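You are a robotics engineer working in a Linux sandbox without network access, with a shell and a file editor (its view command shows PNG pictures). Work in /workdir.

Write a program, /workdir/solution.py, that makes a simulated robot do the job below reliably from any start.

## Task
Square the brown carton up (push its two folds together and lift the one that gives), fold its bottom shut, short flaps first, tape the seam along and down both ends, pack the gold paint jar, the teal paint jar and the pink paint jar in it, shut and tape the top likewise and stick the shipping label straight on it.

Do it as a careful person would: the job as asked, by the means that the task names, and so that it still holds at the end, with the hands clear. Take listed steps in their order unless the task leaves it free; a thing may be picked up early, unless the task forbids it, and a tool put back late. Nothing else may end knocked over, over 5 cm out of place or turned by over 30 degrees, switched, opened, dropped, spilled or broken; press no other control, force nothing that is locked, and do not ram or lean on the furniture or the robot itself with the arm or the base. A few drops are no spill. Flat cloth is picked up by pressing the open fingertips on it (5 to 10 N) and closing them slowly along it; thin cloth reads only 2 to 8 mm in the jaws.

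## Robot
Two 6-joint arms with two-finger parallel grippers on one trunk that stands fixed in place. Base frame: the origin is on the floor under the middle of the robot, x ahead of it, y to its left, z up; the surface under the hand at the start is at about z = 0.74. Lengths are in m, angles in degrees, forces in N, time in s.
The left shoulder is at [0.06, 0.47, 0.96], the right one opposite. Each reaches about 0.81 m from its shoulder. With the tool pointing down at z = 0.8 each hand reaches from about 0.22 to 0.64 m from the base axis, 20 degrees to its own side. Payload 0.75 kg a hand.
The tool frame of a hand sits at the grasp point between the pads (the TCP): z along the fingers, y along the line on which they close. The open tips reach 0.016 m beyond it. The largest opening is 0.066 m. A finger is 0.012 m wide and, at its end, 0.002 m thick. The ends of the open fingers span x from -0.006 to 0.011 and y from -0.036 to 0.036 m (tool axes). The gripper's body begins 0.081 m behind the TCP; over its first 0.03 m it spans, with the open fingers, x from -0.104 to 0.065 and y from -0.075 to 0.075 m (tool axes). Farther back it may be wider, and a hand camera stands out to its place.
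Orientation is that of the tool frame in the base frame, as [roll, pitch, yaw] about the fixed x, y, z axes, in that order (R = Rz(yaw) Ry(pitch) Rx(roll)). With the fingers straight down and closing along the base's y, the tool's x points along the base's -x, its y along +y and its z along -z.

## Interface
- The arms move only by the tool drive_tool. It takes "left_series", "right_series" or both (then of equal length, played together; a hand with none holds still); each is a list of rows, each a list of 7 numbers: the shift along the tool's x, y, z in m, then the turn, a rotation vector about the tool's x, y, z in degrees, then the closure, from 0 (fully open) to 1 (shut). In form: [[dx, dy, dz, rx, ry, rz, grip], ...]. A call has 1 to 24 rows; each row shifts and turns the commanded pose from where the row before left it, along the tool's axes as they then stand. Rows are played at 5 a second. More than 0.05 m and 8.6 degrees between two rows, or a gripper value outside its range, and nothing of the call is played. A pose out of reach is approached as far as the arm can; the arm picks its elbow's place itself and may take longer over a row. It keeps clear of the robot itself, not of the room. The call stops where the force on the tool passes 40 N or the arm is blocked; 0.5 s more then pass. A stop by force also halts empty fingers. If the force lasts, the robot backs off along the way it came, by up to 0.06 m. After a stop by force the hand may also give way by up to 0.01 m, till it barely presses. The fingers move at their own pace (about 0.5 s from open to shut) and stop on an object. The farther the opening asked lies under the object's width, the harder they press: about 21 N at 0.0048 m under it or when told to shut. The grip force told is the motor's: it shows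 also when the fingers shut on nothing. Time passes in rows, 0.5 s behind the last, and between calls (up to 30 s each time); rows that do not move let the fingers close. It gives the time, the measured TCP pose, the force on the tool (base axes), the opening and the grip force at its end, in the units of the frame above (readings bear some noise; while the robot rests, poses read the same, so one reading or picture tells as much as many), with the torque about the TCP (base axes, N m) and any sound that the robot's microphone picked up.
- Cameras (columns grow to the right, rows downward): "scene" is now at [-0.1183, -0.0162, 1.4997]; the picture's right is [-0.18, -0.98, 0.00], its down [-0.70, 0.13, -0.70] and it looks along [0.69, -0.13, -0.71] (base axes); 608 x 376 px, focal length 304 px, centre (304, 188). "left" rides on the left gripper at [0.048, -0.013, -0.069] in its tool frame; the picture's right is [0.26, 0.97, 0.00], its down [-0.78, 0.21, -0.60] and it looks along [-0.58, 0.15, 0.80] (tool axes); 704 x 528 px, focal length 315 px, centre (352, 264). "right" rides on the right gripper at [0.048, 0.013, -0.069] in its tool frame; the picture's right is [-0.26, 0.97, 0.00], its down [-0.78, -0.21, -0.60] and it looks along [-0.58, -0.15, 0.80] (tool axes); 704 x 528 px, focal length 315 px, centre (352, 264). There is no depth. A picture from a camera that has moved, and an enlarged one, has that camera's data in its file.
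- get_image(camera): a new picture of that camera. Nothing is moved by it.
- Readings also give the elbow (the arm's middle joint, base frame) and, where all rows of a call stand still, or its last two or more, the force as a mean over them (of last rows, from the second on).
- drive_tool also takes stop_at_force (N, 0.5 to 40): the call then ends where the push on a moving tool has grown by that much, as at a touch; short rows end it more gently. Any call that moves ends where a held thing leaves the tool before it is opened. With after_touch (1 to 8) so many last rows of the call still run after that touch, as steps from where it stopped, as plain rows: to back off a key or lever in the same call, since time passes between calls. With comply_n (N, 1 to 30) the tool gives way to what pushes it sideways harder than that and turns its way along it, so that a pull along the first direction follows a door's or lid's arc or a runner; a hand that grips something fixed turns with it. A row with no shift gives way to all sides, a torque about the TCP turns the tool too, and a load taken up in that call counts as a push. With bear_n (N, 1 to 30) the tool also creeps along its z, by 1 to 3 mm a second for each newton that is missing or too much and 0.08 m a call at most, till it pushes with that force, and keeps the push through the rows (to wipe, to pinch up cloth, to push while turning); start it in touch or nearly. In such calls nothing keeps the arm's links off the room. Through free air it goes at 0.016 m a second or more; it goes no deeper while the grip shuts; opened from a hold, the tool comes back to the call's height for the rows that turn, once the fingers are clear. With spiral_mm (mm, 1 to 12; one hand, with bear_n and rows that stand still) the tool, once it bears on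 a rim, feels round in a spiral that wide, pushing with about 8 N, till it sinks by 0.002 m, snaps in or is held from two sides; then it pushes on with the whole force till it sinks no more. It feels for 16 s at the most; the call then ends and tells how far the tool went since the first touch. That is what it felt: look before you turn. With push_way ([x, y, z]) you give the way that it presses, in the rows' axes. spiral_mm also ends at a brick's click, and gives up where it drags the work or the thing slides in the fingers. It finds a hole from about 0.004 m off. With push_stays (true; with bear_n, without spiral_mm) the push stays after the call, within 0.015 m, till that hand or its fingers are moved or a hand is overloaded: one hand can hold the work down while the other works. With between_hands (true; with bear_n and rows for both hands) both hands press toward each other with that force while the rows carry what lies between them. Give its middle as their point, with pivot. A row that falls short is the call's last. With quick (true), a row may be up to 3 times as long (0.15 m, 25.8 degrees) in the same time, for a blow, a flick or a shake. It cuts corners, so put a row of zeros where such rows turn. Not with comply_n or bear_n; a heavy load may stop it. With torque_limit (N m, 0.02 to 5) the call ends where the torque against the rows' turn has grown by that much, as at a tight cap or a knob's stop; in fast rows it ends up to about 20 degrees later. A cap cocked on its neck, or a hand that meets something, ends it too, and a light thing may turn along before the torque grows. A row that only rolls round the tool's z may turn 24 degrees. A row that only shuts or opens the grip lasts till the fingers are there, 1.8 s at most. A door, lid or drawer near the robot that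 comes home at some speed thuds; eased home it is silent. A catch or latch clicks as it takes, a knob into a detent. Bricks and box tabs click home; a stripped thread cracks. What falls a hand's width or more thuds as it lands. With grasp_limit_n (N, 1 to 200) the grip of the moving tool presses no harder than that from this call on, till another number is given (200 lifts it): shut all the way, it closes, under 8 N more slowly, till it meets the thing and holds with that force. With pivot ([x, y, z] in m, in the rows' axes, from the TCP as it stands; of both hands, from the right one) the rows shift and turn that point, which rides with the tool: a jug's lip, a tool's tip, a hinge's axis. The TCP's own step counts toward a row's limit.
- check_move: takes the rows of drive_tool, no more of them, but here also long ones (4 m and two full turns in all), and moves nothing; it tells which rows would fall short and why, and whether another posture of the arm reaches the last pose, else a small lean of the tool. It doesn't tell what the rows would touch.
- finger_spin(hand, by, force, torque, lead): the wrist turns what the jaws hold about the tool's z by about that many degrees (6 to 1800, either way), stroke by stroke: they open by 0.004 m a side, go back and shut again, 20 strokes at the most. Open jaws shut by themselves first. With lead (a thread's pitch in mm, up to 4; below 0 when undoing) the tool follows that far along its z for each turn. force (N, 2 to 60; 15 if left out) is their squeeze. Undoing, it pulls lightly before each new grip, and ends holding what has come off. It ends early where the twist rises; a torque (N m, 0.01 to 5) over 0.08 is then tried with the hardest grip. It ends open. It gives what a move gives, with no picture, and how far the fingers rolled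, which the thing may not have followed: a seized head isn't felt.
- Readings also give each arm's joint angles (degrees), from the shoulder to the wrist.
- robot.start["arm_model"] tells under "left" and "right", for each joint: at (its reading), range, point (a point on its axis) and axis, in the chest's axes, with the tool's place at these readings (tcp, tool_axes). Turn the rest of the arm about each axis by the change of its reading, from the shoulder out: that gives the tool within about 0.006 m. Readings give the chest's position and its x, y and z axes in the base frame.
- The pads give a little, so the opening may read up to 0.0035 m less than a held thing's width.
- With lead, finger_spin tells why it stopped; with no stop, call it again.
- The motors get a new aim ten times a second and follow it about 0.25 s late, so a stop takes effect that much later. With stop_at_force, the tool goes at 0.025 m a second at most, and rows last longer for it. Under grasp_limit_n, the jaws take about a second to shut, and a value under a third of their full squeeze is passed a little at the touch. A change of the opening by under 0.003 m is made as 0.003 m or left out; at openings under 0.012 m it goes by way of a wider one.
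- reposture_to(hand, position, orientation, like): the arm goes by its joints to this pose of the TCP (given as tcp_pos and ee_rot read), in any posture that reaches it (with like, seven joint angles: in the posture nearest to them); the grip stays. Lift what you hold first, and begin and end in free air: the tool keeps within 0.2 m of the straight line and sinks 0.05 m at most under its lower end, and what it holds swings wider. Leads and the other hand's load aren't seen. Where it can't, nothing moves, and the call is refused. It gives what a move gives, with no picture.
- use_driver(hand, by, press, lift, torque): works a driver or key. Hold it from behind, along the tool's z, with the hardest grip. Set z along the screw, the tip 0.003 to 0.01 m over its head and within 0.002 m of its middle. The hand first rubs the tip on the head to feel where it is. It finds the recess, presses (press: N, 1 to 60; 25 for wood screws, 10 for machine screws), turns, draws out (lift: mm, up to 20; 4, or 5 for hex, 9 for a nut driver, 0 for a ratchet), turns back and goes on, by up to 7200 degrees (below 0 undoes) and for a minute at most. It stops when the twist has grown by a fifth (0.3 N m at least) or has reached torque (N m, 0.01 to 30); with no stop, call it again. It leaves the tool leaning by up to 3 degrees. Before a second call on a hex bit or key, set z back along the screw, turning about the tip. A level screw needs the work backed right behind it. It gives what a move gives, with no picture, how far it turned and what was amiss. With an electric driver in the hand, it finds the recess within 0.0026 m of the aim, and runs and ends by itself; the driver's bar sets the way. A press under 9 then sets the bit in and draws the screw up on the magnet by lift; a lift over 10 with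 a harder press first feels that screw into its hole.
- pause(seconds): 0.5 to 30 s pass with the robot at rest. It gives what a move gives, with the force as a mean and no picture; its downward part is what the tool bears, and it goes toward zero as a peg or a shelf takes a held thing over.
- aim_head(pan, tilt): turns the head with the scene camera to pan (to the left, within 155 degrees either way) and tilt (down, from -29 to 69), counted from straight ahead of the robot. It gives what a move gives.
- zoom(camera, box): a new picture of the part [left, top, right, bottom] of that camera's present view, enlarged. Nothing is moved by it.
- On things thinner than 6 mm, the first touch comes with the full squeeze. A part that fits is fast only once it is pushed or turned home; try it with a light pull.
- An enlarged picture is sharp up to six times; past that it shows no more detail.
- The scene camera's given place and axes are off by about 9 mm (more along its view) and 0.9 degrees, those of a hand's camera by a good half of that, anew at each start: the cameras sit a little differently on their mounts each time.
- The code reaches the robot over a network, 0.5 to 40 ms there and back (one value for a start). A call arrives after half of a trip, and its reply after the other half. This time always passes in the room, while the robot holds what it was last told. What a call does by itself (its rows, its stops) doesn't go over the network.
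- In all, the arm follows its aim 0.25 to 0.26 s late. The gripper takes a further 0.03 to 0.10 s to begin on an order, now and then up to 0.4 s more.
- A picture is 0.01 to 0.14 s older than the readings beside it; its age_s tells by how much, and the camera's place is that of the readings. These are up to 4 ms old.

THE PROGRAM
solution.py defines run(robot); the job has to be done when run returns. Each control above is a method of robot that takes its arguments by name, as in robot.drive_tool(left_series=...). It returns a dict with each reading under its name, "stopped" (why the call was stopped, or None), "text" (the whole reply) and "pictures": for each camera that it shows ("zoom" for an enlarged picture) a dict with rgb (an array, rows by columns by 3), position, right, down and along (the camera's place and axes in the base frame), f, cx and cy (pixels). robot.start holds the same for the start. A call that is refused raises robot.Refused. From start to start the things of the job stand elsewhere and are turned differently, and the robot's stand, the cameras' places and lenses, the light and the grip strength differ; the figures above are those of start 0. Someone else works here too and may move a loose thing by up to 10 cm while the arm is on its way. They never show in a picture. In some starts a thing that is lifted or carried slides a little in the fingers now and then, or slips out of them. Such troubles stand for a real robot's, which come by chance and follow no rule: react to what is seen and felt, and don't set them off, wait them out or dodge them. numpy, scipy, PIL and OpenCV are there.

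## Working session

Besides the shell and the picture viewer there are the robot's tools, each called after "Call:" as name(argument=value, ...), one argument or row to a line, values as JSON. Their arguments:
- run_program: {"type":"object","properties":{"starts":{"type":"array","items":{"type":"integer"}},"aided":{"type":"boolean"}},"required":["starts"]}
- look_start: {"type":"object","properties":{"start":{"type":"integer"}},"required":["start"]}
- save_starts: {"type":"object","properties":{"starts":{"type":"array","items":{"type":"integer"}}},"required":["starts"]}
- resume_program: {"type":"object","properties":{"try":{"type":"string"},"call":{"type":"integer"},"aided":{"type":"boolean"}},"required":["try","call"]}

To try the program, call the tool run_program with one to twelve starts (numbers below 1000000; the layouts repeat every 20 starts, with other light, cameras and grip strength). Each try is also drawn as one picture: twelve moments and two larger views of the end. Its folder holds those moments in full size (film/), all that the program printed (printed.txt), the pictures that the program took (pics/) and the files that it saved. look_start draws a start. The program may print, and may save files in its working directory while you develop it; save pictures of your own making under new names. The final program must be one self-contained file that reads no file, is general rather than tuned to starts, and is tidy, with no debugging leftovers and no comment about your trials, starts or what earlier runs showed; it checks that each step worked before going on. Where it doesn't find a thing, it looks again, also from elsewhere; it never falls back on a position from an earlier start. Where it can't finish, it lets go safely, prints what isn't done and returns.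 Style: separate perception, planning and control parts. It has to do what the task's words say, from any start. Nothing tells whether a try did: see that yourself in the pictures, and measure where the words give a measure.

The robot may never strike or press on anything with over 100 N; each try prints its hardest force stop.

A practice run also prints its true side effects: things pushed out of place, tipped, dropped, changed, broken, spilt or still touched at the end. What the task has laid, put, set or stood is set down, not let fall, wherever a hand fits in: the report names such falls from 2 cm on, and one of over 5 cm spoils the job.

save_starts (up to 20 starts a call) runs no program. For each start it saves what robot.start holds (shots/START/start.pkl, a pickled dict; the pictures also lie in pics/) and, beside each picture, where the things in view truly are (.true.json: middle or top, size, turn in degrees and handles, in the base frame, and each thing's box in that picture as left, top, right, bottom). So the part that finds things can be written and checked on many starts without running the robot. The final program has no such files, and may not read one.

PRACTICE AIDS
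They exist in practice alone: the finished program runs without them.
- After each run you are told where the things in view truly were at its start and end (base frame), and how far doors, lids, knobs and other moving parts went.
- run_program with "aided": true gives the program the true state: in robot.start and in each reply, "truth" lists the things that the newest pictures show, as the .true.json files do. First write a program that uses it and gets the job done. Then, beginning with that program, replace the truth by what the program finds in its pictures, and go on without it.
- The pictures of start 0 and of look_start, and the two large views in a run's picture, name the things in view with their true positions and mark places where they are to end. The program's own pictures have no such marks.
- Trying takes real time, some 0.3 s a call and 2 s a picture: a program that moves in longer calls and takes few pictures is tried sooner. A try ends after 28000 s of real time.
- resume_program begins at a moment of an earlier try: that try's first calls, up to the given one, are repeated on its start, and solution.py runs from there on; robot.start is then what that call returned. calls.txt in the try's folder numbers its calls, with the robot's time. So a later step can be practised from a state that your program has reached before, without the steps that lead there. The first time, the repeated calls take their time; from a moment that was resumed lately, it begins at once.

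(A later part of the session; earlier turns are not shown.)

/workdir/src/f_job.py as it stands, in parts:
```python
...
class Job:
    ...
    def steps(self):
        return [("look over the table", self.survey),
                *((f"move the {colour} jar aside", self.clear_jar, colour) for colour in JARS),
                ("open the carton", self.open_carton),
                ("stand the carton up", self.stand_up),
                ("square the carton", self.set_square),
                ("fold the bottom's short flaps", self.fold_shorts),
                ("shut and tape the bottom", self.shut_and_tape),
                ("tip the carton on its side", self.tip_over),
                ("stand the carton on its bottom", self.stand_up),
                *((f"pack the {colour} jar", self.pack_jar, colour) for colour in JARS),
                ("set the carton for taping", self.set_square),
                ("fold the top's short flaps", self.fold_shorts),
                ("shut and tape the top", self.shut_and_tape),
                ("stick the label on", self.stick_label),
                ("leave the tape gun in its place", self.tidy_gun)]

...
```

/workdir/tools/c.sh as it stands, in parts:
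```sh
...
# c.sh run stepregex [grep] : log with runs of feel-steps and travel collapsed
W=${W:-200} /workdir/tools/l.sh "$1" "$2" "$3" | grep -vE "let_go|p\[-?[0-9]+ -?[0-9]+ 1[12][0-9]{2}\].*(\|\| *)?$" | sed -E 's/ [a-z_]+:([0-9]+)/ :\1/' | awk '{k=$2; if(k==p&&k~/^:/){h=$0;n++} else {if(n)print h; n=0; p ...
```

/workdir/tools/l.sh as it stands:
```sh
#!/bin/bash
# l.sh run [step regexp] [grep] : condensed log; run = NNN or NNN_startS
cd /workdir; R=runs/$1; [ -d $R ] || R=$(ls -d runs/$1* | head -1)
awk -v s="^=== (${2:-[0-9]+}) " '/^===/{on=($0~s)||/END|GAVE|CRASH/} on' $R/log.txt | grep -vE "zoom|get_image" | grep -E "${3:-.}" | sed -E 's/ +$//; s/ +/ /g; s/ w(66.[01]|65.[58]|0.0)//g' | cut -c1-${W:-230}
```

```bash
cd /workdir; awk '/^#298 /,/^#303 /' runs/103_start31/log.txt | cut -c1-170;  for s in 37 30; do echo "---- $s"; W=230 tools/l.sh 103_start$s 6 | grep -vE "^#[0-9]+ [a-z_]+:[0-9]+ \|l p\[[0-9-]+ [0-9-]+ 1[12]" | sed -E 's/ set_square//' | head -32; done; grep -h -A40 "^=== 6" runs/10[23]*/log.txt | grep -E "saw carton" | awk '{print $7,$8,$NF}' | paste - - | head -30
```

```text
#298 tip_over:1797 |l p[375 54 930] e[-23 -18 98] r[4 -27 13] F[7 -4 3] w65.5 |r p[449 -185 902] e[25 -34 71] r[4 -28 8] F[12 2 -1] w0.0 || C[399 -71 876] hrt[23 -164 0] 
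#298 !! stopped in row 5 (left hand): the force on the tool passed its limit at 40 N (the readings are from after the stop); the commanded pose is now the measured one 
>> SAYS Trying to tip the carton on its side: a hand met something.
#299 let_go:2006 |l p[372 53 943] e[-3 -1 12] F[1 0 -6] w65.8 |r p[450 -184 920] e[1 1 16] r[0 -3 1] F[6 3 -4] w0.0 || C[371 -82 864] hrt[24 -180 0] sk1 bbf=90 fbf=90 lbf
#300 let_go:2015 |l p[372 52 944] e[-3 -2 12] F[2 -2 -6] w65.8 |r p[450 -183 921] e[1 2 17] r[1 -3 1] F[7 2 -4] w8.0  
#301 let_go:2017 |l p[369 80 969] e[-5 -3 9] F[9 -8 -2] w65.8 |r p[464 -210 946] e[0 2 16] r[0 -3 1] F[0 0 -6] w8.0  
#302 let_go:2018 |l p[394 659 1339] e[-15 -1 5] F[1 0 -6] w65.8 |r p[332 -550 1264] e[-12 -2 8] F[6 -4 7] w8.0 ||  
#306 find:1515 zoom scene
>> saw carton [367 -83] h25.4 roll-180 sk0.0 fl0 ERR [-4 -2 -1] h1.0 sk-1.4
>> plan_hug C[408 -40]h8 {'left': np.float64(51.0), 'right': np.float64(42.0)} strain 0.19 (15s)
#307 tip_over:1788 |l p[511 551 1241] e[0 -1 0] F[1 1 3] w65.8 |r p[490 -462 1231] e[1 -1 1] F[0 0 3] w0.0  
#308 tip_over:1788 |l p[289 65 950] e[0 -1 1] F[0 -1 4] w65.8 |r p[436 -238 949] e[0 0 2] F[3 -1 3] w0.0 || C[371 -82 864] hrt[24 -180 0] sk1 bbf=90 fbf=90 lbf=91 rbf=92 
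#309 tip_over:1789 |l p[300 45 869] e[1 -1 0] F[-2 9 3] w65.8 |r p[428 -220 870] e[1 -1 3] F[6 0 -4] w0.0  
#311 glimpse_carton:1531 zoom scene
#312 tip_over:1793 |l p[300 43 869] e[0 -1 0] F[-2 8 3] w65.8 |r p[427 -217 870] e[1 -1 3] F[7 0 -4] w0.0  
#313 tip_over:1793 |l p[301 42 869] e[0 -1 0] F[-3 10 2] w65.8 |r p[426 -215 870] e[1 0 2] F[6 1 -4] w0.0  
#314 tip_over:1793 |l p[302 39 869] e[0 -1 0] F[-3 10 3] w65.8 |r p[425 -213 870] e[1 -1 2] F[9 1 -4] w0.0  
#315 tip_over:1793 |l p[303 37 868] e[0 -1 -1] F[-2 8 2] w65.8 |r p[424 -211 870] e[2 0 2] F[7 0 -4] w0.0  
#316 tip_over:1793 |l p[304 34 868] e[0 -2 -1] F[-2 10 3] w65.8 |r p[424 -209 870] e[2 0 2] F[8 2 -4] w0.0  
#317 tip_over:1793 |l p[304 33 868] e[0 -1 -1] F[-4 10 2] w65.8 |r p[422 -207 869] e[1 -1 1] F[10 1 -4] w0.0  
#318 tip_over:1793 |l p[306 30 868] e[0 -2 -1] F[-3 10 2] w65.8 |r p[421 -205 869] e[1 0 1] F[8 1 -4] w0.0  
#319 tip_over:1793 |l p[306 29 867] e[0 -1 -2] F[-3 10 2] w65.8 |r p[420 -203 869] e[1 -1 1] F[8 2 -5] w0.0  
#320 tip_over:1793 |l p[307 27 868] e[0 -1 -1] F[-3 9 4] w65.8 |r p[419 -201 868] e[1 -1 1] F[8 2 -4] w0.0  
#321 tip_over:1793 |l p[308 26 868] e[0 0 -1] F[-3 10 3] w65.8 |r p[418 -200 868] e[1 -1 0] F[9 1 -6] w0.0 || C[372 -83 864] hrt[25 -180 0] sk1 bbf=90 fbf=90 lbf=91 rbf=9
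#322 tip_over:1793 |l p[309 24 868] e[0 -1 -1] F[-4 10 2] w65.8 |r p[417 -197 867] e[1 -1 0] F[9 2 -6] w0.0 || C[373 -85 864] hrt[25 -180 0] sk1 bbf=90 fbf=90 lbf=91 rbf=
#323 tip_over:1793 |l p[310 23 867] e[0 1 -2] F[-4 11 3] w65.8 |r p[417 -196 867] e[2 -1 0] F[9 0 -5] w0.0  
#324 tip_over:1793 |l p[310 22 866] e[-1 1 -4] F[-5 12 3] w65.8 |r p[418 -196 867] e[4 -4 0] F[9 -2 -5] w0.0 || C[374 -86 864] hrt[25 -180 0] sk1 bbf=90 fbf=90 lbf=91 rbf
#325 tip_over:1793 |l p[311 21 865] e[-1 3 -4] F[-6 15 4] w65.8 |r p[419 -197 867] e[6 -6 0] F[11 -3 -6] w0.0 || C[374 -87 864] hrt[26 -180 0] sk1 bbf=90 fbf=90 lbf=91 rb
#326 tip_over:1795 |l p[313 19 863] e[-1 5 -6] F[-7 20 4] w65.8 |r p[422 -197 867] e[10 -10 -1] F[13 -7 -6] w0.0 || C[376 -88 864] hrt[26 -180 0] sk1 bbf=90 fbf=90 lbf=91
#327 tip_over:1797 |l p[375 61 894] e[5 7 -12] F[-15 24 0] w65.8 |r p[434 -181 899] e[12 -17 -5] r[-2 -1 -2] F[-6 -20 0] w0.0 || C[404 -59 892] hrt[14 -124 5] sk1 bbf=90 
#328 tip_over:1797 |l p[405 84 822] e[7 12 -10] F[-14 20 5] w65.8 |r p[435 -167 825] e[7 -16 -6] F[-7 -17 4] w0.0 || C[416 -40 827] hrt[9 -93 2] sk1 bbf=90 fbf=90 lbf=90 
#329 tip_over:1798 |l p[393 124 830] e[2 -1 -3] F[10 -6 -7] w65.8 |r p[432 -204 829] e[-3 1 -2] F[9 3 -7] w0.0 || C[412 -39 819] hrt[8 -90 0] sk1 bbf=90 fbf=90 lbf=90 rbf
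#330 tip_over:1799 |l p[392 133 922] e[3 -1 -2] F[-2 0 -5] w65.8 |r p[434 -213 921] e[-2 1 -2] F[-2 0 -6] w0.0  
#331 tip_over:1800 |l p[372 542 1286] e[2 -4 -2] F[5 4 6] w65.8 |r p[338 -520 1274] e[-3 1 0] F[5 -5 8] w0.0 ||  
#335 find:1515 zoom scene
>> saw carton [406 -40] h8.4 roll-90 sk0.0 fl0 ERR [-5 -1 0] h-0.1 sk-1.4
=== 10 stand the carton on its bottom (after call 335, t=635.8, real 1095)
#337 find:1515 zoom scene
>> saw carton [406 -40] h8.4 roll-90 sk0.0 fl0 ERR [-5 -1 0] h-0.1 sk-1.4
>> plan_shove 0 0.013 strain 0.19 (0s)
>> plan_standing C[378 90]h13 strain 0.00 (1s)
#338 stand_up:1737 |l p[169 780 1269] e[1 -1 0] F[-2 -1 -5] w65.8  
#339 stand_up:1737 |l p[309 90 1066] e[0 -1 3] F[-3 12 -5] w65.8 || C[412 -39 819] hrt[8 -90 0] sk1 bbf=90 fbf=90 lbf=90 
#340 stand_up:1737 |l p[238 47 888] e[-1 -1 0] F[0 -2 4] w65.8  
#341 stand_up:1738 |l p[248 48 868] e[-2 -1 0] F[-1 -2 4] w65.8  
#343 glimpse_carton:1531 zoom scene
#344 stand_up:1741 |l p[289 79 883] e[-2 1 -3] F[2 -6 -5] w2.5 || C[403 -8 849] hrt[10 -75 -1] sk1 bbf=90 fbf=90 lbf=90 
#345 stand_up:1744 |l p[358 209 910] e[0 0 -1] F[-13 6 0] w2.5 || C[379 92 823] hrt[14 2 2] sk1 bbf=90 fbf=90 lbf=90 ltf=-6 
#346 stand_up:1745 |l p[358 209 909] e[0 0 -1] F[-5 2 1] w2.5 || C[379 92 821] hrt[14 2 2] sk1 bbf=90 fbf=90 lbf=90 ltf=-6 
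#347 stand_up:1745 |l p[358 209 906] e[0 0 -1] F[3 -2 3] w2.5 || C[380 92 819] hrt[14 2 2] sk1 bbf=90 fbf=90 lbf=90 ltf=-6 
#348 stand_up:1745 |l p[357 209 904] e[0 0 -1] F[2 -3 3] w2.5 || C[380 93 817] hrt[14 2 2] sk1 bbf=90 fbf=90 lbf=90 ltf=-6 
#349 stand_up:1745 |l p[357 209 902] e[-1 0 -1] F[3 -1 4] w2.5 || C[380 93 814] hrt[15 1 2] sk1 bbf=90 fbf=90 lbf=90 ltf=-6 
#350 stand_up:1745 |l p[357 209 899] e[0 0 -2] F[2 -1 2] w2.5 || C[380 93 812] hrt[15 2 2] sk1 bbf=90 fbf=90 lbf=90 ltf=-6 
#351 stand_up:1745 |l p[357 209 897] e[-1 0 -1] F[2 -2 2] w2.5 || C[379 93 810] hrt[14 2 2] sk1 bbf=90 fbf=90 lbf=90 ltf=-6 
#352 stand_up:1745 |l p[357 210 895] e[-1 1 -2] F[1 0 2] w2.5 || C[380 93 808] hrt[15 2 2] sk1 bbf=90 fbf=90 lbf=90 ltf=-6 
#353 stand_up:1745 |l p[357 209 893] e[-1 0 -1] F[1 -1 4] w2.5 || C[380 93 806] hrt[15 2 2] sk1 bbf=90 fbf=90 lbf=90 ltf=-6 
#354 stand_up:1745 |l p[358 209 890] e[0 0 -1] F[1 -1 3] w2.5 || C[380 93 803] hrt[15 2 2] sk1 bbf=90 fbf=90 lbf=90 ltf=-6 
#355 stand_up:1745 |l p[357 210 888] e[0 1 -2] F[-2 1 2] w2.5 || C[380 93 800] hrt[15 2 2] sk1 bbf=90 fbf=90 lbf=90 ltf=-6 
#356 stand_up:1745 |l p[358 210 886] e[0 1 -1] F[1 0 3] w2.5 || C[380 94 799] hrt[14 2 2] sk1 bbf=90 fbf=90 lbf=90 ltf=-6 
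#357 stand_up:1745 |l p[358 210 883] e[0 1 -2] F[3 0 2] w2.5 || C[380 93 796] hrt[14 2 2] sk1 bbf=90 fbf=90 lbf=90 ltf=-6 
#358 stand_up:1745 |l p[358 210 882] e[0 1 -1] F[3 -1 6] w2.5 || C[381 93 795] hrt[14 1 2] sk1 bbf=90 fbf=90 lbf=90 ltf=-6 
#359 stand_up:1745 |l p[358 209 882] e[0 0 1] F[1 0 8] w2.5 || C[381 93 794] hrt[14 1 1] sk1 bbf=90 fbf=90 lbf=90 ltf=-6 
#360 stand_up:1745 |l p[358 208 882] e[0 -1 3] F[1 0 9] w2.5 || C[381 92 794] hrt[14 1 1] sk1 bbf=90 fbf=90 lbf=90 ltf=-6 
#361 stand_up:1746 |l p[356 209 933] e[-1 0 -1] F[-2 0 -6] w66.0 || C[380 94 790] hrt[14 0 0] sk1 bbf=90 fbf=90 lbf=90 
#362 stand_up:1747 |l p[285 549 1220] e[-2 0 1] F[4 5 8] w66.0 ||  
#365 find:1515 zoom scene
>> saw carton [374 93] h13.4 roll0 sk0.0 fl0 ERR [-5 -1 1] h-0.4 sk-1.4
=== 11 pack the gold jar (after call 365, t=683.0, real 1176)
#367 find:1515 zoom scene
>> saw carton [374 93] h13.0 roll0 sk0.0 fl0 ERR [-5 -1 1] h-0.8 sk-1.4
#369 find:1515 zoom scene
>> saw gold [347 555] ERR [-4 -4] tilt 0
>> plan_jar_azimuth -45 strain 0.00 (0s)
#370 take_jar:1575 |l p[356 557 1009] e[2 0 1] F[2 0 3] w66.0  
#371 take_jar:1575 |l p[349 555 901] e[2 0 0] F[1 1 5] w66.0 || C[380 94 790] hrt[14 0 0] sk1 lbf=90 
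#372 take_jar:1576 |l p[348 555 841] e[1 0 0] F[1 1 5] w66.0  
#373 take_jar:1578 get_image left
#374 take_jar:1581 |l p[346 559 801] e[1 1 0] F[1 0 6] w45.2  
#375 pack_jar:1617 |l p[408 105 992] e[-1 0 -2] F[-8 12 -6] w45.2 || C[380 94 790] hrt[14 0 0] sk1 bbf=90 fbf=90 lbf=90 gold[-10 31 172]t5
#376 pack_jar:1617 |l p[409 101 992] e[0 0 -2] F[-8 12 -6] w45.2  gold[-6 31 172]t5
#378 glimpse_carton:1531 zoom scene
#379 pack_jar:1620 |l p[408 100 838] e[-1 -1 -2] F[2 -2 3] w45.2 || C[380 94 790] hrt[14 0 0] sk1 bbf=90 fbf=90 lbf=90 rbf=90 gold[-5 31 18]t5
#380 pack_jar:1621 |l p[424 106 813] e[-2 -1 -2] F[-9 10 0] w45.2  gold[-7 47 -7]t5
#381 pack_jar:1622 |l p[426 107 801] e[0 0 -2] F[0 0 4] w58.3 || C[380 95 790] hrt[14 0 0] sk1 bbf=90 fbf=90 lbf=90 rbf=90 gold[-8 48 -15]t0
#382 pack_jar:1623 |l p[408 100 964] e[-1 -1 -1] F[0 2 -7] w58.3 || C[380 94 790] hrt[14 0 0] sk1 bbf=90 fbf=90 lbf=90 gold[-8 48 -15]t0
#383 pack_jar:1625 get_image left
>> lies_in True
#384 pack_jar:1627 |l p[244 718 1211] e[-1 -3 -2] F[5 4 8] w58.3 ||  
=== 12 pack the teal jar (after call 385, t=721.1, real 1234)
#387 find:1515 zoom scene
>> saw carton [374 93] h13.0 roll0 sk0.0 fl0 ERR [-5 -1 1] h-0.8 sk-1.4
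#389 find:1515 zoom scene
>> saw teal [366 656] ERR [-3 -3] tilt 0
>> plan_jar_azimuth -120 strain 0.00 (0s)
#390 take_jar:1575 |l p[263 662 1197] e[0 0 0] F[1 1 1] w66.0  
#391 take_jar:1575 |l p[366 656 902] e[0 0 1] F[2 2 3] w66.0  
#392 take_jar:1576 |l p[367 656 840] e[1 0 0] F[1 1 4] w66.0  
#393 take_jar:1578 get_image left
#394 take_jar:1581 |l p[365 669 801] e[1 1 0] F[0 0 5] w45.2  
#395 pack_jar:1617 |l p[343 170 992] e[-1 -1 -2] F[-8 8 -5] w45.2 || C[380 94 790] hrt[14 0 0] sk1 bbf=90 fbf=90 lbf=90 gold[-8 47 -15]t0 teal[-86 -20 173]t1
#396 pack_jar:1617 |l p[340 83 992] e[0 -2 -2] F[-11 13 -5] w45.2  gold[-8 47 -15]t0 teal[-3 -42 174]t1
#398 glimpse_carton:1531 zoom scene
#399 pack_jar:1620 |l p[339 84 838] e[0 -1 -1] F[1 -2 3] w45.2 || C[380 94 790] hrt[14 0 0] sk1 bbf=90 fbf=90 lbf=90 rbf=90 gold[-8 48 -15]t0 teal[-4 -42 20]t1
#400 pack_jar:1621 |l p[325 84 814] e[2 1 -2] F[11 -10 -5] w45.2 || C[374 93 790] hrt[13 0 0] sk1 bbf=90 fbf=90 lbf=90 rbf=90 gold[-9 48 -14]t0 teal[-6 -51 -4]t1
#401 pack_jar:1622 |l p[323 83 802] e[1 0 -1] F[2 -2 3] w58.3 || C[373 93 790] hrt[14 0 0] sk1 bbf=90 fbf=90 lbf=90 rbf=90 gold[-8 48 -15]t0 teal[-5 -51 -15]t0
#402 pack_jar:1623 |l p[341 85 964] e[2 0 -1] F[0 1 -7] w58.3 || C[373 93 790] hrt[14 0 0] sk1 bbf=90 fbf=90 lbf=90 gold[-8 48 -15]t0 teal[-5 -51 -15]t0
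#403 pack_jar:1625 get_image left
>> lies_in True
#404 pack_jar:1627 |l p[273 616 1197] e[1 -2 0] F[6 4 7] w58.3 ||  
=== 13 pack the pink jar (after call 405, t=761.3, real 1291)
#407 find:1515 zoom scene
>> saw carton [368 91] h13.0 roll0 sk0.0 fl0 ERR [-6 -2 2] h-0.6 sk-1.4
#409 find:1515 zoom scene
>> saw pink [446 597] ERR [-3 -3] tilt 0
>> plan_jar_azimuth -105 strain 0.00 (0s)
#410 take_jar:1575 |l p[447 597 903] e[1 0 2] F[3 1 5] w66.0  
#411 take_jar:1576 |l p[447 597 841] e[1 0 0] F[2 1 5] w66.0  
#412 take_jar:1578 get_image left
#413 take_jar:1581 |l p[444 606 801] e[1 1 0] F[-4 -2 5] w45.2  
#414 pack_jar:1617 |l p[377 100 991] e[0 3 -3] F[-11 12 -6] w45.2 || C[373 93 790] hrt[14 0 0] sk1 bbf=90 fbf=90 lbf=90 gold[-8 48 -15]t0 teal[-5 -51 -15]t0 pink[-10 6 17
#415 pack_jar:1617 |l p[374 69 993] e[1 1 -2] F[-12 15 -7] w45.2  gold[-8 48 -15]t0 teal[-5 -51 -15]t0 pink[19 -5 175]t1
#417 glimpse_carton:1531 zoom scene
#418 pack_jar:1620 |l p[373 69 836] e[0 1 -3] F[-1 2 3] w45.2 || C[373 93 790] hrt[14 0 0] sk1 bbf=90 fbf=90 lbf=90 rbf=90 gold[-8 48 -15]t0 teal[-5 -51 -15]t0 pink[19 -6
#419 pack_jar:1621 |l p[369 86 814] e[0 1 -2] F[11 -13 -5] w45.2 || C[373 93 790] hrt[13 0 0] sk1 bbf=90 fbf=90 lbf=90 rbf=90 gold[-8 48 -15]t0 teal[-9 -51 -14]t0 pink[3 
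#420 pack_jar:1622 |l p[369 87 801] e[0 2 -2] F[2 -2 3] w58.3  gold[-8 47 -15]t0 teal[-10 -51 -15]t0 pink[3 -6 -14]t0
#421 pack_jar:1623 |l p[373 68 967] e[0 0 3] F[-2 3 -5] w58.3 || C[373 93 790] hrt[13 0 0] sk1 bbf=90 fbf=90 rbf=90 gold[-8 47 -15]t0 teal[-10 -51 -15]t0 pink[3 -6 -14]t0
#422 pack_jar:1625 get_image left
>> lies_in True
#423 pack_jar:1627 |l p[262 638 1196] e[0 0 1] F[7 4 9] w58.3 ||  
=== 14 set the carton for taping (after call 424, t=795.3, real 1342)
#426 find:1515 zoom scene
>> saw carton [368 92] h13.0 roll0 sk0.0 fl0 ERR [-5 -1 2] h-0.4 sk-1.4
>> plan_taping C[385 -103]h52 strain 0.00 (1s)
#427 set_square:1763 |l p[308 687 1218] e[0 1 -1] F[0 0 -2] w66.0 |r p[314 -807 1370] e[2 -1 -2] F[2 -1 0] w65.5  
#428 set_square:1763 |l p[421 354 1099] e[1 -1 1] F[0 1 4] w66.0 |r p[515 -269 1118] e[-2 -1 1] F[-9 -4 -4] w65.5 || C[373 93 790] hrt[13 0 0] sk1 lbf=90 
#429 set_square:1763 |l p[337 215 953] e[-3 -2 4] F[1 -1 4] w66.0 |r p[386 -36 949] e[1 -1 1] F[2 1 5] w65.5 || C[373 93 790] hrt[13 0 0] sk1 bbf=90 lbf=90 rbf=90 
#430 set_square:1764 |l p[339 212 936] e[-1 -2 1] F[2 -1 5] w66.0 |r p[388 -33 932] e[-1 -2 -1] F[-4 -6 1] w65.5  
#432 glimpse_carton:1531 zoom scene
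#433 set_square:1767 |l p[341 205 890] e[-1 -2 0] F[4 -2 8] w2.5 |r p[402 -22 891] e[1 -1 0] F[-3 -4 4] w3.0 || C[373 93 790] hrt[13 0 0] sk1 bbf=90 lbf=90 ltf=-7 rbf=90 
#434 set_square:1770 |l p[288 -30 891] e[-2 -1 0] F[-7 15 -2] w2.5 |r p[482 -169 892] e[-1 2 0] F[12 9 0] w2.5 || C[387 -93 791] hrt[51 -1 0] sk1 bbf=90 lbf=90 ltf=-6 rbf
#435 set_square:1770 |l p[290 -31 891] e[-2 -1 1] F[-7 14 -1] w2.5 |r p[481 -169 893] e[-1 1 2] F[13 8 -1] w2.5 || C[387 -94 791] hrt[51 -1 0] sk1 bbf=90 lbf=90 ltf=-5 rb
#436 set_square:1771 |l p[283 -23 950] e[-1 1 1] F[0 -1 -6] w65.5 |r p[478 -192 947] e[0 -1 -1] F[-1 0 -6] w66.0 || C[388 -95 790] hrt[51 0 0] sk1 bbf=90 lbf=90 rbf=90 
#437 set_square:1772 |l p[374 626 1193] e[-3 0 0] F[9 3 8] w65.5 |r p[410 -617 1207] e[0 -1 -1] F[9 -4 8] w66.0 ||  
#438 set_square:1772 |l p[264 695 1206] e[1 -1 0] F[5 5 7] w65.5 |r p[339 -670 1233] e[0 0 -1] F[5 -7 8] w66.0  
#442 find:1515 zoom scene
>> saw carton [382 -96] h51.6 roll0 sk0.0 fl0 ERR [-6 -2 2] h0.7 sk-1.4
=== 15 fold the top's short flaps (after call 442, t=833.8, real 1400)
#444 find:1515 zoom scene
>> saw carton [382 -96] h51.6 roll0 sk0.0 fl0 ERR [-6 -1 2] h0.7 sk-1.4
#445 fold_shorts:1815 |l p[325 734 1254] e[0 0 -1] F[2 1 -2] w44.5 |r p[322 -612 1218] e[0 -1 -1] F[-1 0 -5] w45.0  
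#446 fold_shorts:1815 |l p[406 57 1085] e[-1 -3 1] F[-9 10 -7] w44.5 |r p[504 -247 1083] e[-1 -3 -1] F[-15 -4 -7] w45.0 || C[388 -94 790] hrt[51 0 0] sk1 fbf=90 lbf=90 rb
#447 fold_shorts:1815 |l p[286 -41 968] e[2 -2 2] F[2 -2 5] w44.5 |r p[479 -151 970] e[-1 1 3] F[3 2 4] w45.0 || C[388 -95 790] hrt[51 0 0] sk1 bbf=90 lbf=90 rbf=90 
#448 fold_shorts:1816 |l p[285 -41 948] e[1 -2 1] F[2 -2 5] w44.5 |r p[479 -151 945] e[-1 1 -2] F[-2 -1 2] w45.0 || C[388 -94 790] hrt[51 0 0] sk1 fbf=90 lbf=90 rbf=90 
#450 glimpse_carton:1531 zoom scene
#451 fold_shorts:1819 |l p[331 -79 857] e[-1 -2 11] F[0 1 -3] w44.0 |r p[433 -114 850] e[1 0 4] F[4 3 -2] w44.7 || C[385 -93 790] hrt[51 0 0] sk1 fbf=90 lbf=90 ltf=97 rbf
#452 fold_shorts:1819 |l p[322 -70 927] e[0 0 2] F[0 1 -6] w44.5 |r p[442 -122 925] e[0 -1 -1] F[0 0 -6] w45.0 || C[385 -93 790] hrt[51 0 0] sk1 bbf=90 lbf=90 ltf=52 rbf=
#453 fold_shorts:1821 |l p[293 -46 908] e[1 -1 1] F[12 -20 1] w65.5 |r p[472 -146 906] e[0 0 -1] F[1 2 4] w66.0 || C[385 -93 790] hrt[51 0 0] sk1 fbf=90 lbf=90 ltf=52 rbf
< truncated lines 158-218 >
...7 93 951] e[-1 -1 -9] F[6 -20 -3] w21.7  roller[-146 -22 11] lean66 side-3
#509 see_grip:1549 zoom scene
>> saw grip [-193 33 -10] pitch49 roller [-136 -16 10] ERR [2 -3 -1] grip25.2
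#510 lay_tape:1927 |r p[145 88 929] e[0 -2 -11] F[-4 20 -9] w21.7 || C[384 -96 790] hrt[52 0 0] sk1 bbf=90 btf=90 fbf=90 ftf=90 lbf=90 ltf=90 rbf=90 rtf=90 roller[-138 -1
#511 lay_tape:1928 |r p[156 81 928] e[-6 0 -11] F[-6 20 -8] w22.0  roller[-126 -8 -15] lean65 side1
#512 lay_tape:1928 |r p[160 81 931] e[-10 1 -7] F[-5 6 1] w22.2  roller[-126 -4 -15] lean64 side1
#512 !!  heard: rip
#513 lay_tape:1929 |r p[161 80 910] e[-9 0 -8] F[-4 -5 0] w22.5  roller[-125 -9 -36] lean63 side-1
#513 !!  heard: rip
#514 lay_tape:1929 |r p[162 81 900] e[-8 1 -6] F[-5 4 -1] w22.5  roller[-125 -7 -46] lean63 side-1
#514 !!  heard: rip
#515 lay_tape:1929 |r p[162 80 886] e[-8 0 -8] F[-2 -8 0] w22.5  roller[-125 -9 -59] lean63 side-1
#515 !!  heard: snap, rip
#516 lay_tape:1930 |r p[218 35 1071] e[-1 1 -7] F[-1 16 -1] w22.5  roller[-181 -7 47] lean16 side0
#516 !!  heard: snap
#517 lay_tape:1930 |r p[238 20 1086] e[-1 0 -9] F[1 17 0] w22.5  roller[-186 -5 60] lean8 side0
#518 lay_tape:1931 |r p[483 -165 1136] e[2 -3 -7] F[-13 -6 -12] w22.2  roller[40 2 126] lean-15 side1
#519 lay_tape:1932 |l p[417 -36 883] e[1 1 2] F[-1 -1 -5] w0.0 || C[384 -96 790] hrt[52 0 0] sk1 btf=90 fbf=90 ftf=90 lbf=90 ltf=90 rtf=90 roller[42 5 126] lean-15 side2
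#520 shut_and_tape:1938 |l p[433 555 1264] e[-2 -2 1] F[8 5 8] w0.0 || C[384 -96 790] hrt[52 0 0] sk1 btf=90 fbf=90 ftf=90 ltf=90 rbf=90 rtf=90 
#521 shut_and_tape:1938 |l p[380 598 1276] e[-2 -2 -1] F[6 6 8] w0.0  
#523 return_gun:1876 |r p[458 -483 1073] e[1 -1 -4] F[14 0 -1] w22.2  
#524 return_gun:1877 |r p[453 -484 889] e[-3 -2 -4] F[2 0 2] w22.0  
#525 return_gun:1877 |r p[455 -484 831] e[-2 -1 -2] F[1 -2 0] w22.0  
#526 return_gun:1878 |r p[456 -482 764] e[-1 0 -1] F[-6 0 5] w22.0  
#527 return_gun:1879 |r p[456 -482 877] e[-1 0 -1] F[0 1 -7] w65.8  
#528 return_gun:1880 |r p[370 -739 1323] e[-3 2 -2] F[1 -2 -5] w65.8 ||  
#531 find:1515 zoom scene
>> saw gun [654 -499] 6
#533 find:1515 zoom scene
>> saw carton [376 -96] h52.4 roll0 sk0.0 fl90 ERR [-8 -1 2] h0.6 sk-1.4
#535 shut_and_tape:1941 zoom scene
>> is_taped True
=== 17 stick the label on (after call 535, t=1044.0, real 1777)
#537 find:1515 zoom scene
>> saw carton [377 -98] h52.8 roll0 sk0.0 fl90 ERR [-7 -2 2] h0.9 sk-1.4
#539 find:1515 zoom scene
>> find_label [618 179 815] 0
>> saw label [618 179] 0 ERR [-2 -1 0] 0.2
>> plan_label [15.0, 0.0] strain 0.00 (0s)
#540 take_label:1954 |l p[283 802 1469] e[1 1 -2] F[0 2 -1] w0.0  label[620 180 815] yaw0 tilt0 z[814 816]
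#541 take_label:1954 |l p[634 357 1164] e[-1 1 -2] F[0 0 2] w0.0  label[620 180 815] yaw0 tilt0 z[814 816]
#542 take_label:1954 |l p[592 176 879] e[0 -1 0] F[3 -2 3] w0.0 || C[384 -96 790] hrt[52 0 0] sk1 fbf=90 ftf=90 ltf=90 rtf=90 label[620 180 815] yaw0 tilt0 z[814 816]
#543 take_label:1955 |l p[592 175 844] e[0 -2 -1] F[-8 7 5] w0.0 || C[385 -96 790] hrt[52 0 0] sk0 fbf=90 ftf=90 ltf=90 rbf=90 rtf=90 label[620 180 815] yaw0 tilt0 z[814 
#544 take_label:1957 |l p[592 175 841] e[0 -2 -1] F[-8 6 5] w0.0  label[620 180 815] yaw0 tilt0 z[814 816]
#545 take_label:1957 |l p[592 175 839] e[0 -2 -1] F[-8 6 5] w0.0  label[620 180 815] yaw0 tilt0 z[814 816]
#546 take_label:1957 |l p[592 175 838] e[0 -2 0] F[-8 6 6] w0.0  label[620 180 815] yaw0 tilt0 z[814 816]
#547 take_label:1957 |l p[592 174 836] e[0 -2 1] F[-6 5 5] w0.0  label[620 180 815] yaw0 tilt0 z[814 816]
#548 take_label:1957 |l p[592 174 833] e[0 -2 0] F[-8 6 5] w0.0  label[620 180 815] yaw0 tilt0 z[814 816]
#549 take_label:1957 |l p[593 174 832] e[0 -2 2] F[-8 7 7] w0.0  label[620 180 815] yaw0 tilt0 z[814 816]
#550 take_label:1957 |l p[593 174 832] e[1 -2 4] F[-9 8 8] w0.0  label[620 180 815] yaw0 tilt0 z[814 816]
#551 take_label:1959 |l p[517 177 826] e[-1 0 0] F[-4 7 5] w35.0 || C[384 -96 790] hrt[52 0 0] sk1 fbf=90 ftf=90 lbf=90 ltf=90 rtf=90 label[620 180 815] yaw0 tilt0 z[814 
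#552 take_label:1961 |l p[567 176 825] e[1 0 0] F[-8 6 5] w35.0  label[620 180 815] yaw0 tilt0 z[814 816]
#553 take_label:1962 |l p[568 176 825] e[0 0 -1] F[-8 6 5] w35.0  label[620 180 815] yaw0 tilt0 z[814 816]
#554 take_label:1962 |l p[571 176 826] e[0 -1 0] F[-8 6 5] w35.0  label[620 180 815] yaw0 tilt0 z[814 816]
#555 take_label:1962 |l p[573 175 825] e[0 -1 0] F[-8 6 5] w35.0  label[620 180 815] yaw0 tilt0 z[814 816]
#556 take_label:1962 |l p[576 175 825] e[1 -2 0] F[-8 7 5] w35.0  label[620 180 815] yaw0 tilt0 z[814 816]
#557 take_label:1962 |l p[578 175 825] e[0 -1 -1] F[-8 6 5] w35.0  label[620 180 815] yaw0 tilt0 z[814 816]
#558 take_label:1962 |l p[579 175 824] e[0 -1 -1] F[-14 10 8] w35.0  label[620 180 815] yaw0 tilt0 z[814 816]
#559 take_label:1962 |l p[579 175 824] e[-2 -1 -1] F[-21 12 9] w35.0  label[620 180 815] yaw0 tilt0 z[814 816]
#560 take_label:1962 |l p[581 174 824] e[-3 -3 -2] F[-25 13 11] w34.8 || C[385 -97 790] hrt[52 0 0] sk0 fbf=90 ftf=90 lbf=90 ltf=90 rbf=90 rtf=90 label[621 179 815] yaw0 
#561 take_label:1964 |l p[567 176 825] e[3 0 -1] F[18 -9 -6] w4.0 || C[384 -96 790] hrt[52 0 0] sk1 fbf=90 ftf=90 lbf=90 ltf=90 rtf=90 label[620 180 817] yaw0 tilt0 z[815
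#562 take_label:1965 |l p[471 174 869] e[1 -2 0] F[7 -7 -6] w0.0 || C[384 -96 790] hrt[52 0 0] sk1 btf=90 fbf=90 ftf=90 lbf=90 ltf=90 rbf=90 rtf=90 label[518 176 837] yaw
#563 take_label:1965 |l p[453 175 875] e[2 -1 -1] F[6 -6 -8] w0.0  label[500 177 844] yaw-1 tilt32 z[816 872]
#564 take_label:1967 |l p[451 174 934] e[0 -2 -1] F[-1 1 -8] w0.0  label[499 175 904] yaw-2 tilt33 z[876 932]
#566 glimpse_carton:1531 zoom scene
#567 stick_label:1982 |l p[366 -50 952] e[2 1 1] F[-4 10 2] w0.0 || C[384 -96 790] hrt[52 0 0] sk1 bbf=90 btf=90 fbf=90 ftf=90 lbf=90 ltf=90 rtf=90 label[5 29 135]rel yaw
#568 stick_label:1983 |l p[364 -52 921] e[1 -1 -1] F[-3 10 4] w0.0  label[3 28 102]rel yaw-2 tilt32 z[864 920]
#570 stick_label:1986 zoom scene
>> find_hanging_label [380 -56 912] -38
#571 stick_label:1987 |l p[350 -47 861] e[0 -1 0] F[1 -1 2] w0.0 || C[384 -96 790] hrt[52 0 0] sk1 bbf=90 btf=90 fbf=90 ftf=90 lbf=90 ltf=90 rbf=90 rtf=90 label[-5 24 60]
#572 stick_label:1988 |r p[357 -674 1249] e[0 0 -2] F[-1 0 -4] w0.0 || C[384 -95 790] hrt[52 0 0] sk1 bbf=90 btf=90 fbf=90 ftf=90 lbf=90 ltf=90 rbf=90 rtf=90 label[-5 24 
#573 stick_label:1988 |r p[446 -132 1056] e[1 -1 -2] F[-12 -8 -7] w0.0  label[-5 24 59]rel yaw0 tilt5 z[840 858]
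#574 stick_label:1988 |r p[424 -99 907] e[0 0 0] F[2 2 5] w0.0 || C[384 -95 790] hrt[52 0 0] sk1 bbf=90 btf=90 fbf=90 ftf=90 lbf=90 ltf=90 rtf=90 label[-5 24 59]rel yaw0 
#575 stick_label:1989 |r p[424 -99 872] e[0 0 0] F[3 1 5] w0.0 || C[384 -95 790] hrt[52 0 0] sk1 btf=90 fbf=90 ftf=90 lbf=90 ltf=90 rbf=90 rtf=90 label[-5 24 59]rel yaw0 
#576 stick_label:1990 |r p[426 -97 857] e[2 2 7] F[0 -1 12] w0.0  label[-5 24 59]rel yaw0 tilt4 z[840 858]
#577 stick_label:1991 |l p[317 -22 868] e[2 -1 1] F[4 -10 -8] w12.0  label[-6 24 52]rel yaw0 tilt4 z[840 844]
#578 stick_label:1992 |l p[284 2 904] e[2 -1 2] F[3 -9 -6] w12.0 || C[384 -95 790] hrt[52 0 0] sk1 bbf=90 btf=90 fbf=90 ftf=90 ltf=90 rbf=90 rtf=90 label[-6 24 52]rel yaw
#579 stick_label:1993 |l p[498 615 1338] e[-1 -3 2] F[0 0 -5] w12.0 || C[384 -95 790] hrt[52 0 0] sk1 bbf=90 btf=90 fbf=90 ftf=90 lbf=90 ltf=90 rbf=90 rtf=90 label[-6 24 
#580 stick_label:1993 |l p[221 815 1461] e[0 -3 4] F[1 -1 -4] w12.0  label[-6 24 52]rel yaw0 tilt4 z[840 844]
#582 stick_label:1995 |r p[398 -77 858] e[2 1 8] F[1 -3 14] w0.0 || C[384 -95 790] hrt[52 0 0] sk1 bbf=90 btf=90 fbf=90 ftf=90 lbf=90 ltf=90 rtf=90 label[-6 24 52]rel yaw
#583 stick_label:1995 |r p[378 -36 858] e[2 2 8] F[0 -2 12] w0.0 || C[384 -95 790] hrt[52 0 0] sk1 bbf=90 btf=90 fbf=90 ftf=90 lbf=90 ltf=90 rbf=90 rtf=90 label[-7 25 52]
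#584 stick_label:1995 |r p[356 -67 858] e[3 1 8] F[2 -2 17] w0.0 || C[385 -94 790] hrt[52 0 0] sk1 bbf=90 btf=90 fbf=90 ftf=90 lbf=90 ltf=90 rbf=90 rtf=90 label[-7 23 52]
#585 stick_label:1995 |r p[421 -116 857] e[4 1 7] F[1 -1 15] w0.0 || C[385 -93 790] hrt[52 0 0] sk1 bbf=90 btf=90 fbf=90 ftf=90 lbf=90 ltf=90 rbf=90 rtf=90 label[-6 24 52
#586 stick_label:1995 |r p[442 -85 856] e[1 1 6] F[-2 -4 11] w0.0 || C[387 -92 790] hrt[52 0 0] sk1 bbf=90 btf=90 fbf=90 ftf=90 lbf=90 ltf=90 rbf=90 rtf=90 label[-7 24 52
#587 stick_label:1996 |r p[441 -85 891] e[1 1 1] F[0 1 -5] w0.0 || C[387 -92 790] hrt[52 0 0] sk1 bbf=90 btf=90 fbf=90 ftf=90 ltf=90 rbf=90 rtf=90 label[-7 24 52]rel yaw1
#588 stick_label:1997 |r p[344 -648 1232] e[2 0 -1] F[6 -6 8] w0.0 ||  label[-7 24 52]rel yaw1 tilt4 z[840 844]
#591 stick_label:1998 zoom scene
>> find_label [392 -70 842] -38
=== 18 leave the tape gun in its place (after call 591, t=1154.6, real 1944)
=== 19 END (after call 591, t=1154.6, real 1944)
---- 37
=== 6 square the carton (after call 160, t=260.5, real 492)
>> saw carton [344 -12] h19.8 roll0 sk25.4 fl0 ERR [0 0 -1] h0.2 sk0.2
>> plan_taping C[370 -80]h54 strain 0.00 (1s)
>> plan_overbending C[370 -50]h-6 strain 0.00 (0s)
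#163:1763 |l p[405 222 1084] e[2 2 0] F[-9 6 -6] |r p[457 -256 1090] e[2 2 2] F[0 0 3] w65.7 || C[344 -13 864] hrt[20 0 0] sk25
#164:1763 |l p[309 110 1021] e[1 1 1] F[2 -1 5] |r p[367 -130 1020] e[0 1 1] F[1 1 5] w65.7
#165:1764 |l p[309 108 1006] e[1 1 0] F[2 -2 4] |r p[372 -129 1005] e[0 1 0] F[2 2 6] w65.7
#168:1767 |l p[308 100 959] e[0 1 -2] F[-2 5 3] w2.9 |r p[392 -131 960] e[5 -7 -2] F[3 -3 5] w2.6 || C[350 -10 874] hrt[21 -4 -5] sk32 lbf=-13 rbf=-4
#169:1770 |l p[334 55 962] e[-1 2 -3] F[8 -11 1] w2.9 |r p[411 -172 965] e[1 -3 -1] F[-8 -7 -2] w2.5 || C[367 -57 880] hrt[16 3 -4] sk-34 lbf=-12 rbf=-6
#170:1770 |l p[272 -11 959] e[-1 1 -2] F[-6 15 -4] w2.5 |r p[471 -144 962] e[0 0 0] F[14 9 2] w2.3 || C[366 -78 877] hrt[57 0 -4] sk8 lbf=-11 rbf=-6
#171:1771 |l p[266 -5 1020] e[0 0 0] F[0 1 -6] |r p[467 -163 1020] e[0 1 2] F[-2 0 -6] w65.7 || C[365 -75 864] hrt[56 0 0] sk8
>> saw carton [364 -75] h56.4 roll0 sk10.9 fl0 ERR [-1 0 -1] h-0.1 sk2.4
>> SAYS Trying to square the carton: the carton is not square.
>> saw carton [364 -75] h56.4 roll0 sk11.2 fl0 ERR [-1 0 -1] h-0.1 sk2.8
>> plan_taping C[370 -80]h54 strain 0.00 (1s)
>> plan_overbending C[370 -50]h-11 strain 0.00 (0s)
#180:1763 |l p[354 73 1074] e[-1 -1 1] F[-8 13 -8] |r p[495 -232 1072] e[2 0 -2] F[-12 -6 -5] w65.7 || C[365 -75 864] hrt[56 0 0] sk8
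#181:1763 |l p[259 -2 1028] e[0 -1 8] F[4 -10 4] |r p[459 -158 1019] e[0 -1 0] F[4 2 6] w65.7
#182:1764 |l p[260 -5 1005] e[-1 -1 -1] F[-1 -2 3] |r p[460 -153 1005] e[0 -1 0] F[3 1 5] w65.7
#185:1767 |l p[264 -8 958] e[-3 1 -4] F[-5 6 1] w2.9 |r p[469 -140 961] e[4 -3 -2] F[6 0 6] w2.9 || C[365 -76 864] hrt[57 0 0] sk16 lbf=-6 rbf=-9
#186:1770 |l p[301 31 965] e[0 2 0] F[-6 13 -4] w2.6 |r p[444 -167 965] e[1 -3 -1] F[-11 -7 -5] w2.5 || C[370 -70 870] hrt[33 1 -1] sk-19 lbf=-10 rbf=-10
#187:1770 |l p[270 -12 961] e[-3 0 -1] F[-8 16 -4] w2.3 |r p[472 -146 962] e[2 -2 0] F[15 7 2] w2.3 || C[369 -82 866] hrt[56 0 0] sk6 lbf=-8 rbf=-8
#188:1771 |l p[266 -6 1020] e[0 0 -1] F[1 -1 -5] w65.7 |r p[467 -164 1018] e[0 0 -1] F[-2 0 -7] w65.7 || C[370 -82 864] hrt[55 0 0] sk6
>> saw carton [370 -83] h55.6 roll0 sk8.2 fl0 ERR [0 -1 -1] h0.2 sk2.2
>> SAYS Trying to square the carton: the carton is not square.
=== GAVE UP
---- 30
=== 6 square the carton (after call 134, t=244.9, real 454)
>> saw carton [388 -17] h34.0 roll0 sk34.4 fl0 ERR [1 -1 -1] h0.0 sk0.7
>> plan_taping C[385 -80]h53 strain 0.09 (1s)
>> plan_overbending C[385 -50]h-6 strain 0.00 (0s)
#137:1763 |l p[404 181 1077] e[2 1 1] F[-10 7 -6] |r p[494 -233 1079] e[0 -2 -1] F[-10 -6 -5] || C[388 -16 864] hrt[34 0 0] sk34
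#138:1763 |l p[327 92 1022] e[0 0 1] F[1 0 5] |r p[437 -126 1020] e[-1 -1 1] F[3 2 5] || C[387 -17 864] hrt[34 0 0] sk34
#139:1764 |l p[326 89 1006] e[0 0 0] F[2 -2 5] |r p[441 -122 1004] e[-1 1 -1] F[0 2 5]
#142:1767 |l p[326 83 959] e[-1 1 -3] F[-1 1 6] w2.6 |r p[464 -126 960] e[8 -10 -3] F[7 -2 4] w3.1 || C[387 -27 870] hrt[34 2 4] sk36 rbf=-8
#143:1770 |l p[350 54 962] e[0 0 -3] F[8 -12 0] w2.6 |r p[424 -170 965] e[1 -2 -1] F[-10 -6 -4] w2.7 || C[384 -72 874] hrt[13 -1 3] sk-39 lbf=-8 rbf=-9
#144:1770 |l p[290 -9 960] e[0 0 -1] F[-7 14 -4] w2.4 |r p[487 -149 962] e[3 -3 -1] F[16 8 2] w2.6 || C[385 -93 871] hrt[54 1 3] sk3 lbf=-6 rbf=-6
#145:1771 |l p[283 -4 1020] e[0 -1 -1] F[1 -1 -6] |r p[479 -166 1020] e[-1 1 1] F[-2 1 -7] || C[385 -94 864] hrt[55 0 0] sk5
>> saw carton [385 -94] h55.5 roll0 sk6.8 fl0 ERR [0 0 -1] h0.3 sk2.0
>> SAYS Trying to square the carton: the carton is not square.
>> saw carton [385 -94] h55.9 roll0 sk6.8 fl0 ERR [0 0 -1] h0.7 sk2.0
>> plan_taping C[385 -80]h53 strain 0.09 (1s)
>> plan_overbending C[385 -50]h-9 strain 0.00 (0s)
#154:1763 |l p[370 60 1074] e[-1 -1 1] F[-9 13 -8] |r p[506 -249 1072] e[0 -2 -1] F[-13 -5 -7] || C[385 -94 864] hrt[55 0 0] sk5
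#155:1763 |l p[280 -20 1021] e[-1 1 1] F[1 -1 4] |r p[482 -177 1020] e[1 -1 1] F[3 1 5] || C[386 -94 864] hrt[55 0 0] sk5
#156:1764 |l p[281 -22 1006] e[-2 0 -1] F[0 -1 5] |r p[482 -172 1004] e[0 -1 -1] F[1 0 4]
#159:1767 |l p[285 -27 957] e[-4 1 -5] F[-7 13 -1] w3.1 |r p[489 -160 960] e[3 -4 -3] F[0 -5 2] w2.7 || C[386 -97 864] hrt[55 0 0] sk8 lbf=-7 rbf=-5
#160:1770 |l p[325 37 964] e[0 1 -1] F[-7 12 -4] w2.6 |r p[449 -169 964] e[1 -2 -2] F[-10 -6 -4] w2.6 || C[387 -69 870] hrt[26 1 -1] sk-27 lbf=-12 rbf=-5
#161:1770 |l p[289 -9 960] e[-1 1 -2] F[-8 16 -5] w2.6 |r p[486 -150 962] e[3 -4 -1] F[15 7 1] w2.6 || C[389 -82 866] hrt[53 0 0] sk2 lbf=-9 rbf=-4
#162:1771 |l p[283 -4 1020] e[0 0 0] F[0 -2 -6] w65.6 |r p[479 -166 1019] e[-1 0 0] F[-1 0 -6] || C[388 -80 864] hrt[52 0 0] sk2
>> saw carton [387 -80] h53.2 roll0 sk5.2 fl0 ERR [-1 0 -1] h0.8 sk3.2
=== GAVE UP
roll0 sk26.9 sk1.0	roll0 sk-0.4 sk2.0
roll0 sk0.0 sk2.4	roll0 sk0.0 sk0.3
roll0 sk22.8 sk0.7	roll0 sk4.5 sk1.9
roll0 sk4.5 sk1.9	roll0 sk4.5 sk1.9
roll0 sk33.6 sk0.7	roll0 sk-0.4 sk0.9
roll0 sk0.0 sk1.3	roll0 sk3.4 sk2.0
roll0 sk27.6 sk0.9	roll0 sk9.4 sk2.9
roll0 sk8.6 sk2.1	roll0 sk4.9 sk2.7
roll0 sk4.5 sk2.3	roll0 sk25.8 sk1.0
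roll0 sk4.5 sk2.8	roll0 sk4.1 sk2.4
roll0 sk4.9 sk2.3	roll0 sk31.0 sk1.3
roll0 sk6.8 sk1.8	roll0 sk6.8 sk1.8
roll0 sk3.4 sk1.9	roll0 sk4.1 sk2.6
roll0 sk30.2 sk0.5	roll0 sk2.2 sk1.0
roll0 sk2.6 sk1.4	roll0 sk4.1 sk1.3
roll0 sk34.4 sk0.7	roll0 sk6.8 sk2.0
roll0 sk6.8 sk2.0	roll0 sk5.2 sk3.2
roll0 sk5.2 sk3.2	roll0 sk29.1 sk0.5
roll0 sk1.5 sk2.6	roll0 sk1.1 sk2.2
roll0 sk6.0 sk3.4	roll0 sk29.5 sk0.7
roll0 sk1.9 sk2.1	roll0 sk1.9 sk2.1
roll0 sk4.5 sk1.9	roll0 sk25.8 sk1.0
roll0 sk1.9 sk2.1	roll0 sk1.1 sk1.3
roll0 sk2.6 sk2.7	roll0 sk25.4 sk1.1
roll0 sk2.6 sk2.4	roll0 sk2.2 sk2.0
roll0 sk4.9 sk2.1	roll0 sk25.4 sk0.2
roll0 sk10.9 sk2.4	roll0 sk11.2 sk2.8
roll0 sk8.2 sk2.2	roll0 sk26.1 sk0.4
roll0 sk3.8 sk1.7	roll0 sk4.1 sk2.0
roll0 sk4.5 sk1.7	roll0 sk29.1 sk0.2
```

```bash
cd /workdir; W=190 tools/l.sh 103_start35 "2|4" | grep -vE "let_go|p\[-?[0-9]+ -?[0-9]+ 1[12][0-9]{2}\]" | sed -E 's/ [a-z_]+:([0-9]+)/ :\1/' | head -24; echo; W=190 tools/l.sh 103_start39 "1" | grep -vE "let_go" | sed -E 's/ [a-z_]+:([0-9]+)/ :\1/' | head -16;  tools/l.sh 103_start30 12 | tail -12 | cut -c1-200; ls runs/103_start30/pics | grep left | tail -3; ls runs/103_start39/pics | grep left.png;  ls runs/103_start35/pics | grep left.png
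```

```text
=== 2 move the teal jar aside (after call 32, t=54.1, real 96)
>> saw teal [415 106] ERR [-2 0] tilt 0
>> plan_parking [0.368, 0.54, 0.74] strain 0.00 (1s)
#35 :1575 |l p[431 148 1057] e[1 2 0] F[-11 10 -6]
#36 :1575 |l p[415 107 902] e[0 1 1] F[1 0 4] || C[371 -332 747] hrt[-4 -90 0] sk88
#37 :1576 |l p[414 106 840] e[-1 0 0] F[2 -1 3]
#39 :1581 |l p[415 110 801] e[0 0 0] F[-1 0 7] w45.1
#40 :1597 |l p[408 155 883] e[40 -385 -3] r[0 0 -52] F[0 0 0]
#40 !! stopped in row 5 (left hand): the held thing left the tool; the commanded pose is now the measured one
>> SAYS Trying to move the teal jar aside: the jar is not in the hand.
>> saw teal [410 105] ERR [-2 0] tilt 0
>> plan_parking [0.368, 0.54, 0.74] strain 0.00 (2s)
#48 :1575 |l p[410 103 936] e[-3 2 0] F[1 -1 3] || C[371 -332 747] hrt[-4 -90 0] sk88
#49 :1575 |l p[408 106 901] e[-3 1 0] F[1 -2 4]
#50 :1576 |l p[409 104 841] e[-1 0 0] F[0 1 4]
#52 :1581 |l p[409 108 801] e[-1 0 0] F[0 0 6] w45.1
#53 :1597 |l p[369 539 886] e[1 -1 0] F[-7 -2 -2] w45.0 ||
#54 :1603 |l p[369 540 820] e[1 -1 0] F[2 -1 3] w45.0
#55 :1604 |l p[370 540 850] e[2 0 -1] F[0 0 -8]
=== 4 open the carton (after call 69, t=134.4, real 223)
>> saw carton [367 -332] h176.6 roll-90 sk88.0 fl0 ERR [-4 0 0] h-179.9 sk0.0
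>> plan_shove 0.05 358.161 strain 0.00 (0s)
>> plan_shove 0.05 358.161 strain 0.00 (0s)
>> plan_shove 0.05 358.161 strain 0.00 (0s)

=== 1 move the gold jar aside (after call 20, t=7.7, real 44)
>> saw gold [483 9] ERR [-1 -1] tilt 0
>> plan_parking [0.368, 0.44, 0.74] strain 0.00 (2s)
#23 :1575 |l p[548 361 1139] e[0 1 0] F[-13 4 -9] w65.9
#24 :1575 |l p[483 9 902] e[0 0 1] F[3 -3 4] w65.9 || C[409 -331 747] hrt[-2 -90 0] sk88
#25 :1576 |l p[483 8 842] e[0 -1 1] F[2 -4 4] w65.9
>> SAYS Trying to move the gold jar aside: the jar was moved.
>> saw gold [439 -43] ERR [-1 -1] tilt 0
>> plan_parking [0.368, 0.44, 0.74] strain 0.00 (2s)
#37 :1575 |l p[487 84 1079] e[1 0 1] F[-14 12 -8] w65.9
#38 :1575 |l p[440 -42 903] e[1 2 2] F[3 -3 4] w65.9 || C[409 -331 746] hrt[-2 -90 0] sk88
#39 :1576 |l p[439 -43 842] e[0 0 1] F[3 -4 4] w65.9
#41 :1581 |l p[437 -41 799] e[-1 1 -2] F[-4 5 5] w45.0
#42 :1597 |l p[428 18 885] e[60 -422 -1] r[0 0 -42] F[-7 9 -2] || C[409 -331 747] hrt[-2 -90 0] sk88
#42 !! stopped in row 6 (left hand): the held thing left the tool; the commanded pose is now the measured one
>> SAYS Trying to move the gold jar aside: the jar is not in the hand.
#356 let_go:2006 |l p[351 88 967] e[2 0 1] F[-1 -1 -5] w57.8
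#357 let_go:2015 |l p[352 89 968] e[2 1 1] F[6 -7 -1]
#358 let_go:2017 |l p[361 91 1005] e[1 0 0] F[-11 12 -6]
#359 let_go:2018 |l p[268 616 1195] e[1 1 -1] F[6 5 6] ||
>> saw carton [380 94] h10.8 roll0 sk0.0 fl0 ERR [-2 1 2] h-0.3 sk-1.3
#371 find:1518 |l p[279 641 1190] e[-1 -1 0] F[0 0 4]
#372 find:1518 |l p[280 251 1119] e[0 1 -1] F[0 1 4] || C[382 94 790] hrt[11 0 0] sk1 bbf=90 fbf=90 lbf=90
#374 find:1520 |l p[256 666 1194] e[1 1 -1] F[2 1 -4] ||
#376 find:1518 |r p[278 -251 1120] e[-2 -1 0] F[1 -1 4] || C[382 94 790] hrt[11 0 0] sk1
#378 find:1520 |r p[256 -663 1195] e[1 2 -1] F[0 0 -7] ||
>> SAYS Trying to pack the teal jar: the teal jar is not to be seen.
=== GAVE UP
400_left.png
418_left.json
418_left.png
000_left.png
028_left.png
045_left.png
000_left.png
028_left.png
045_left.png
062_left.png
077_left.png
```

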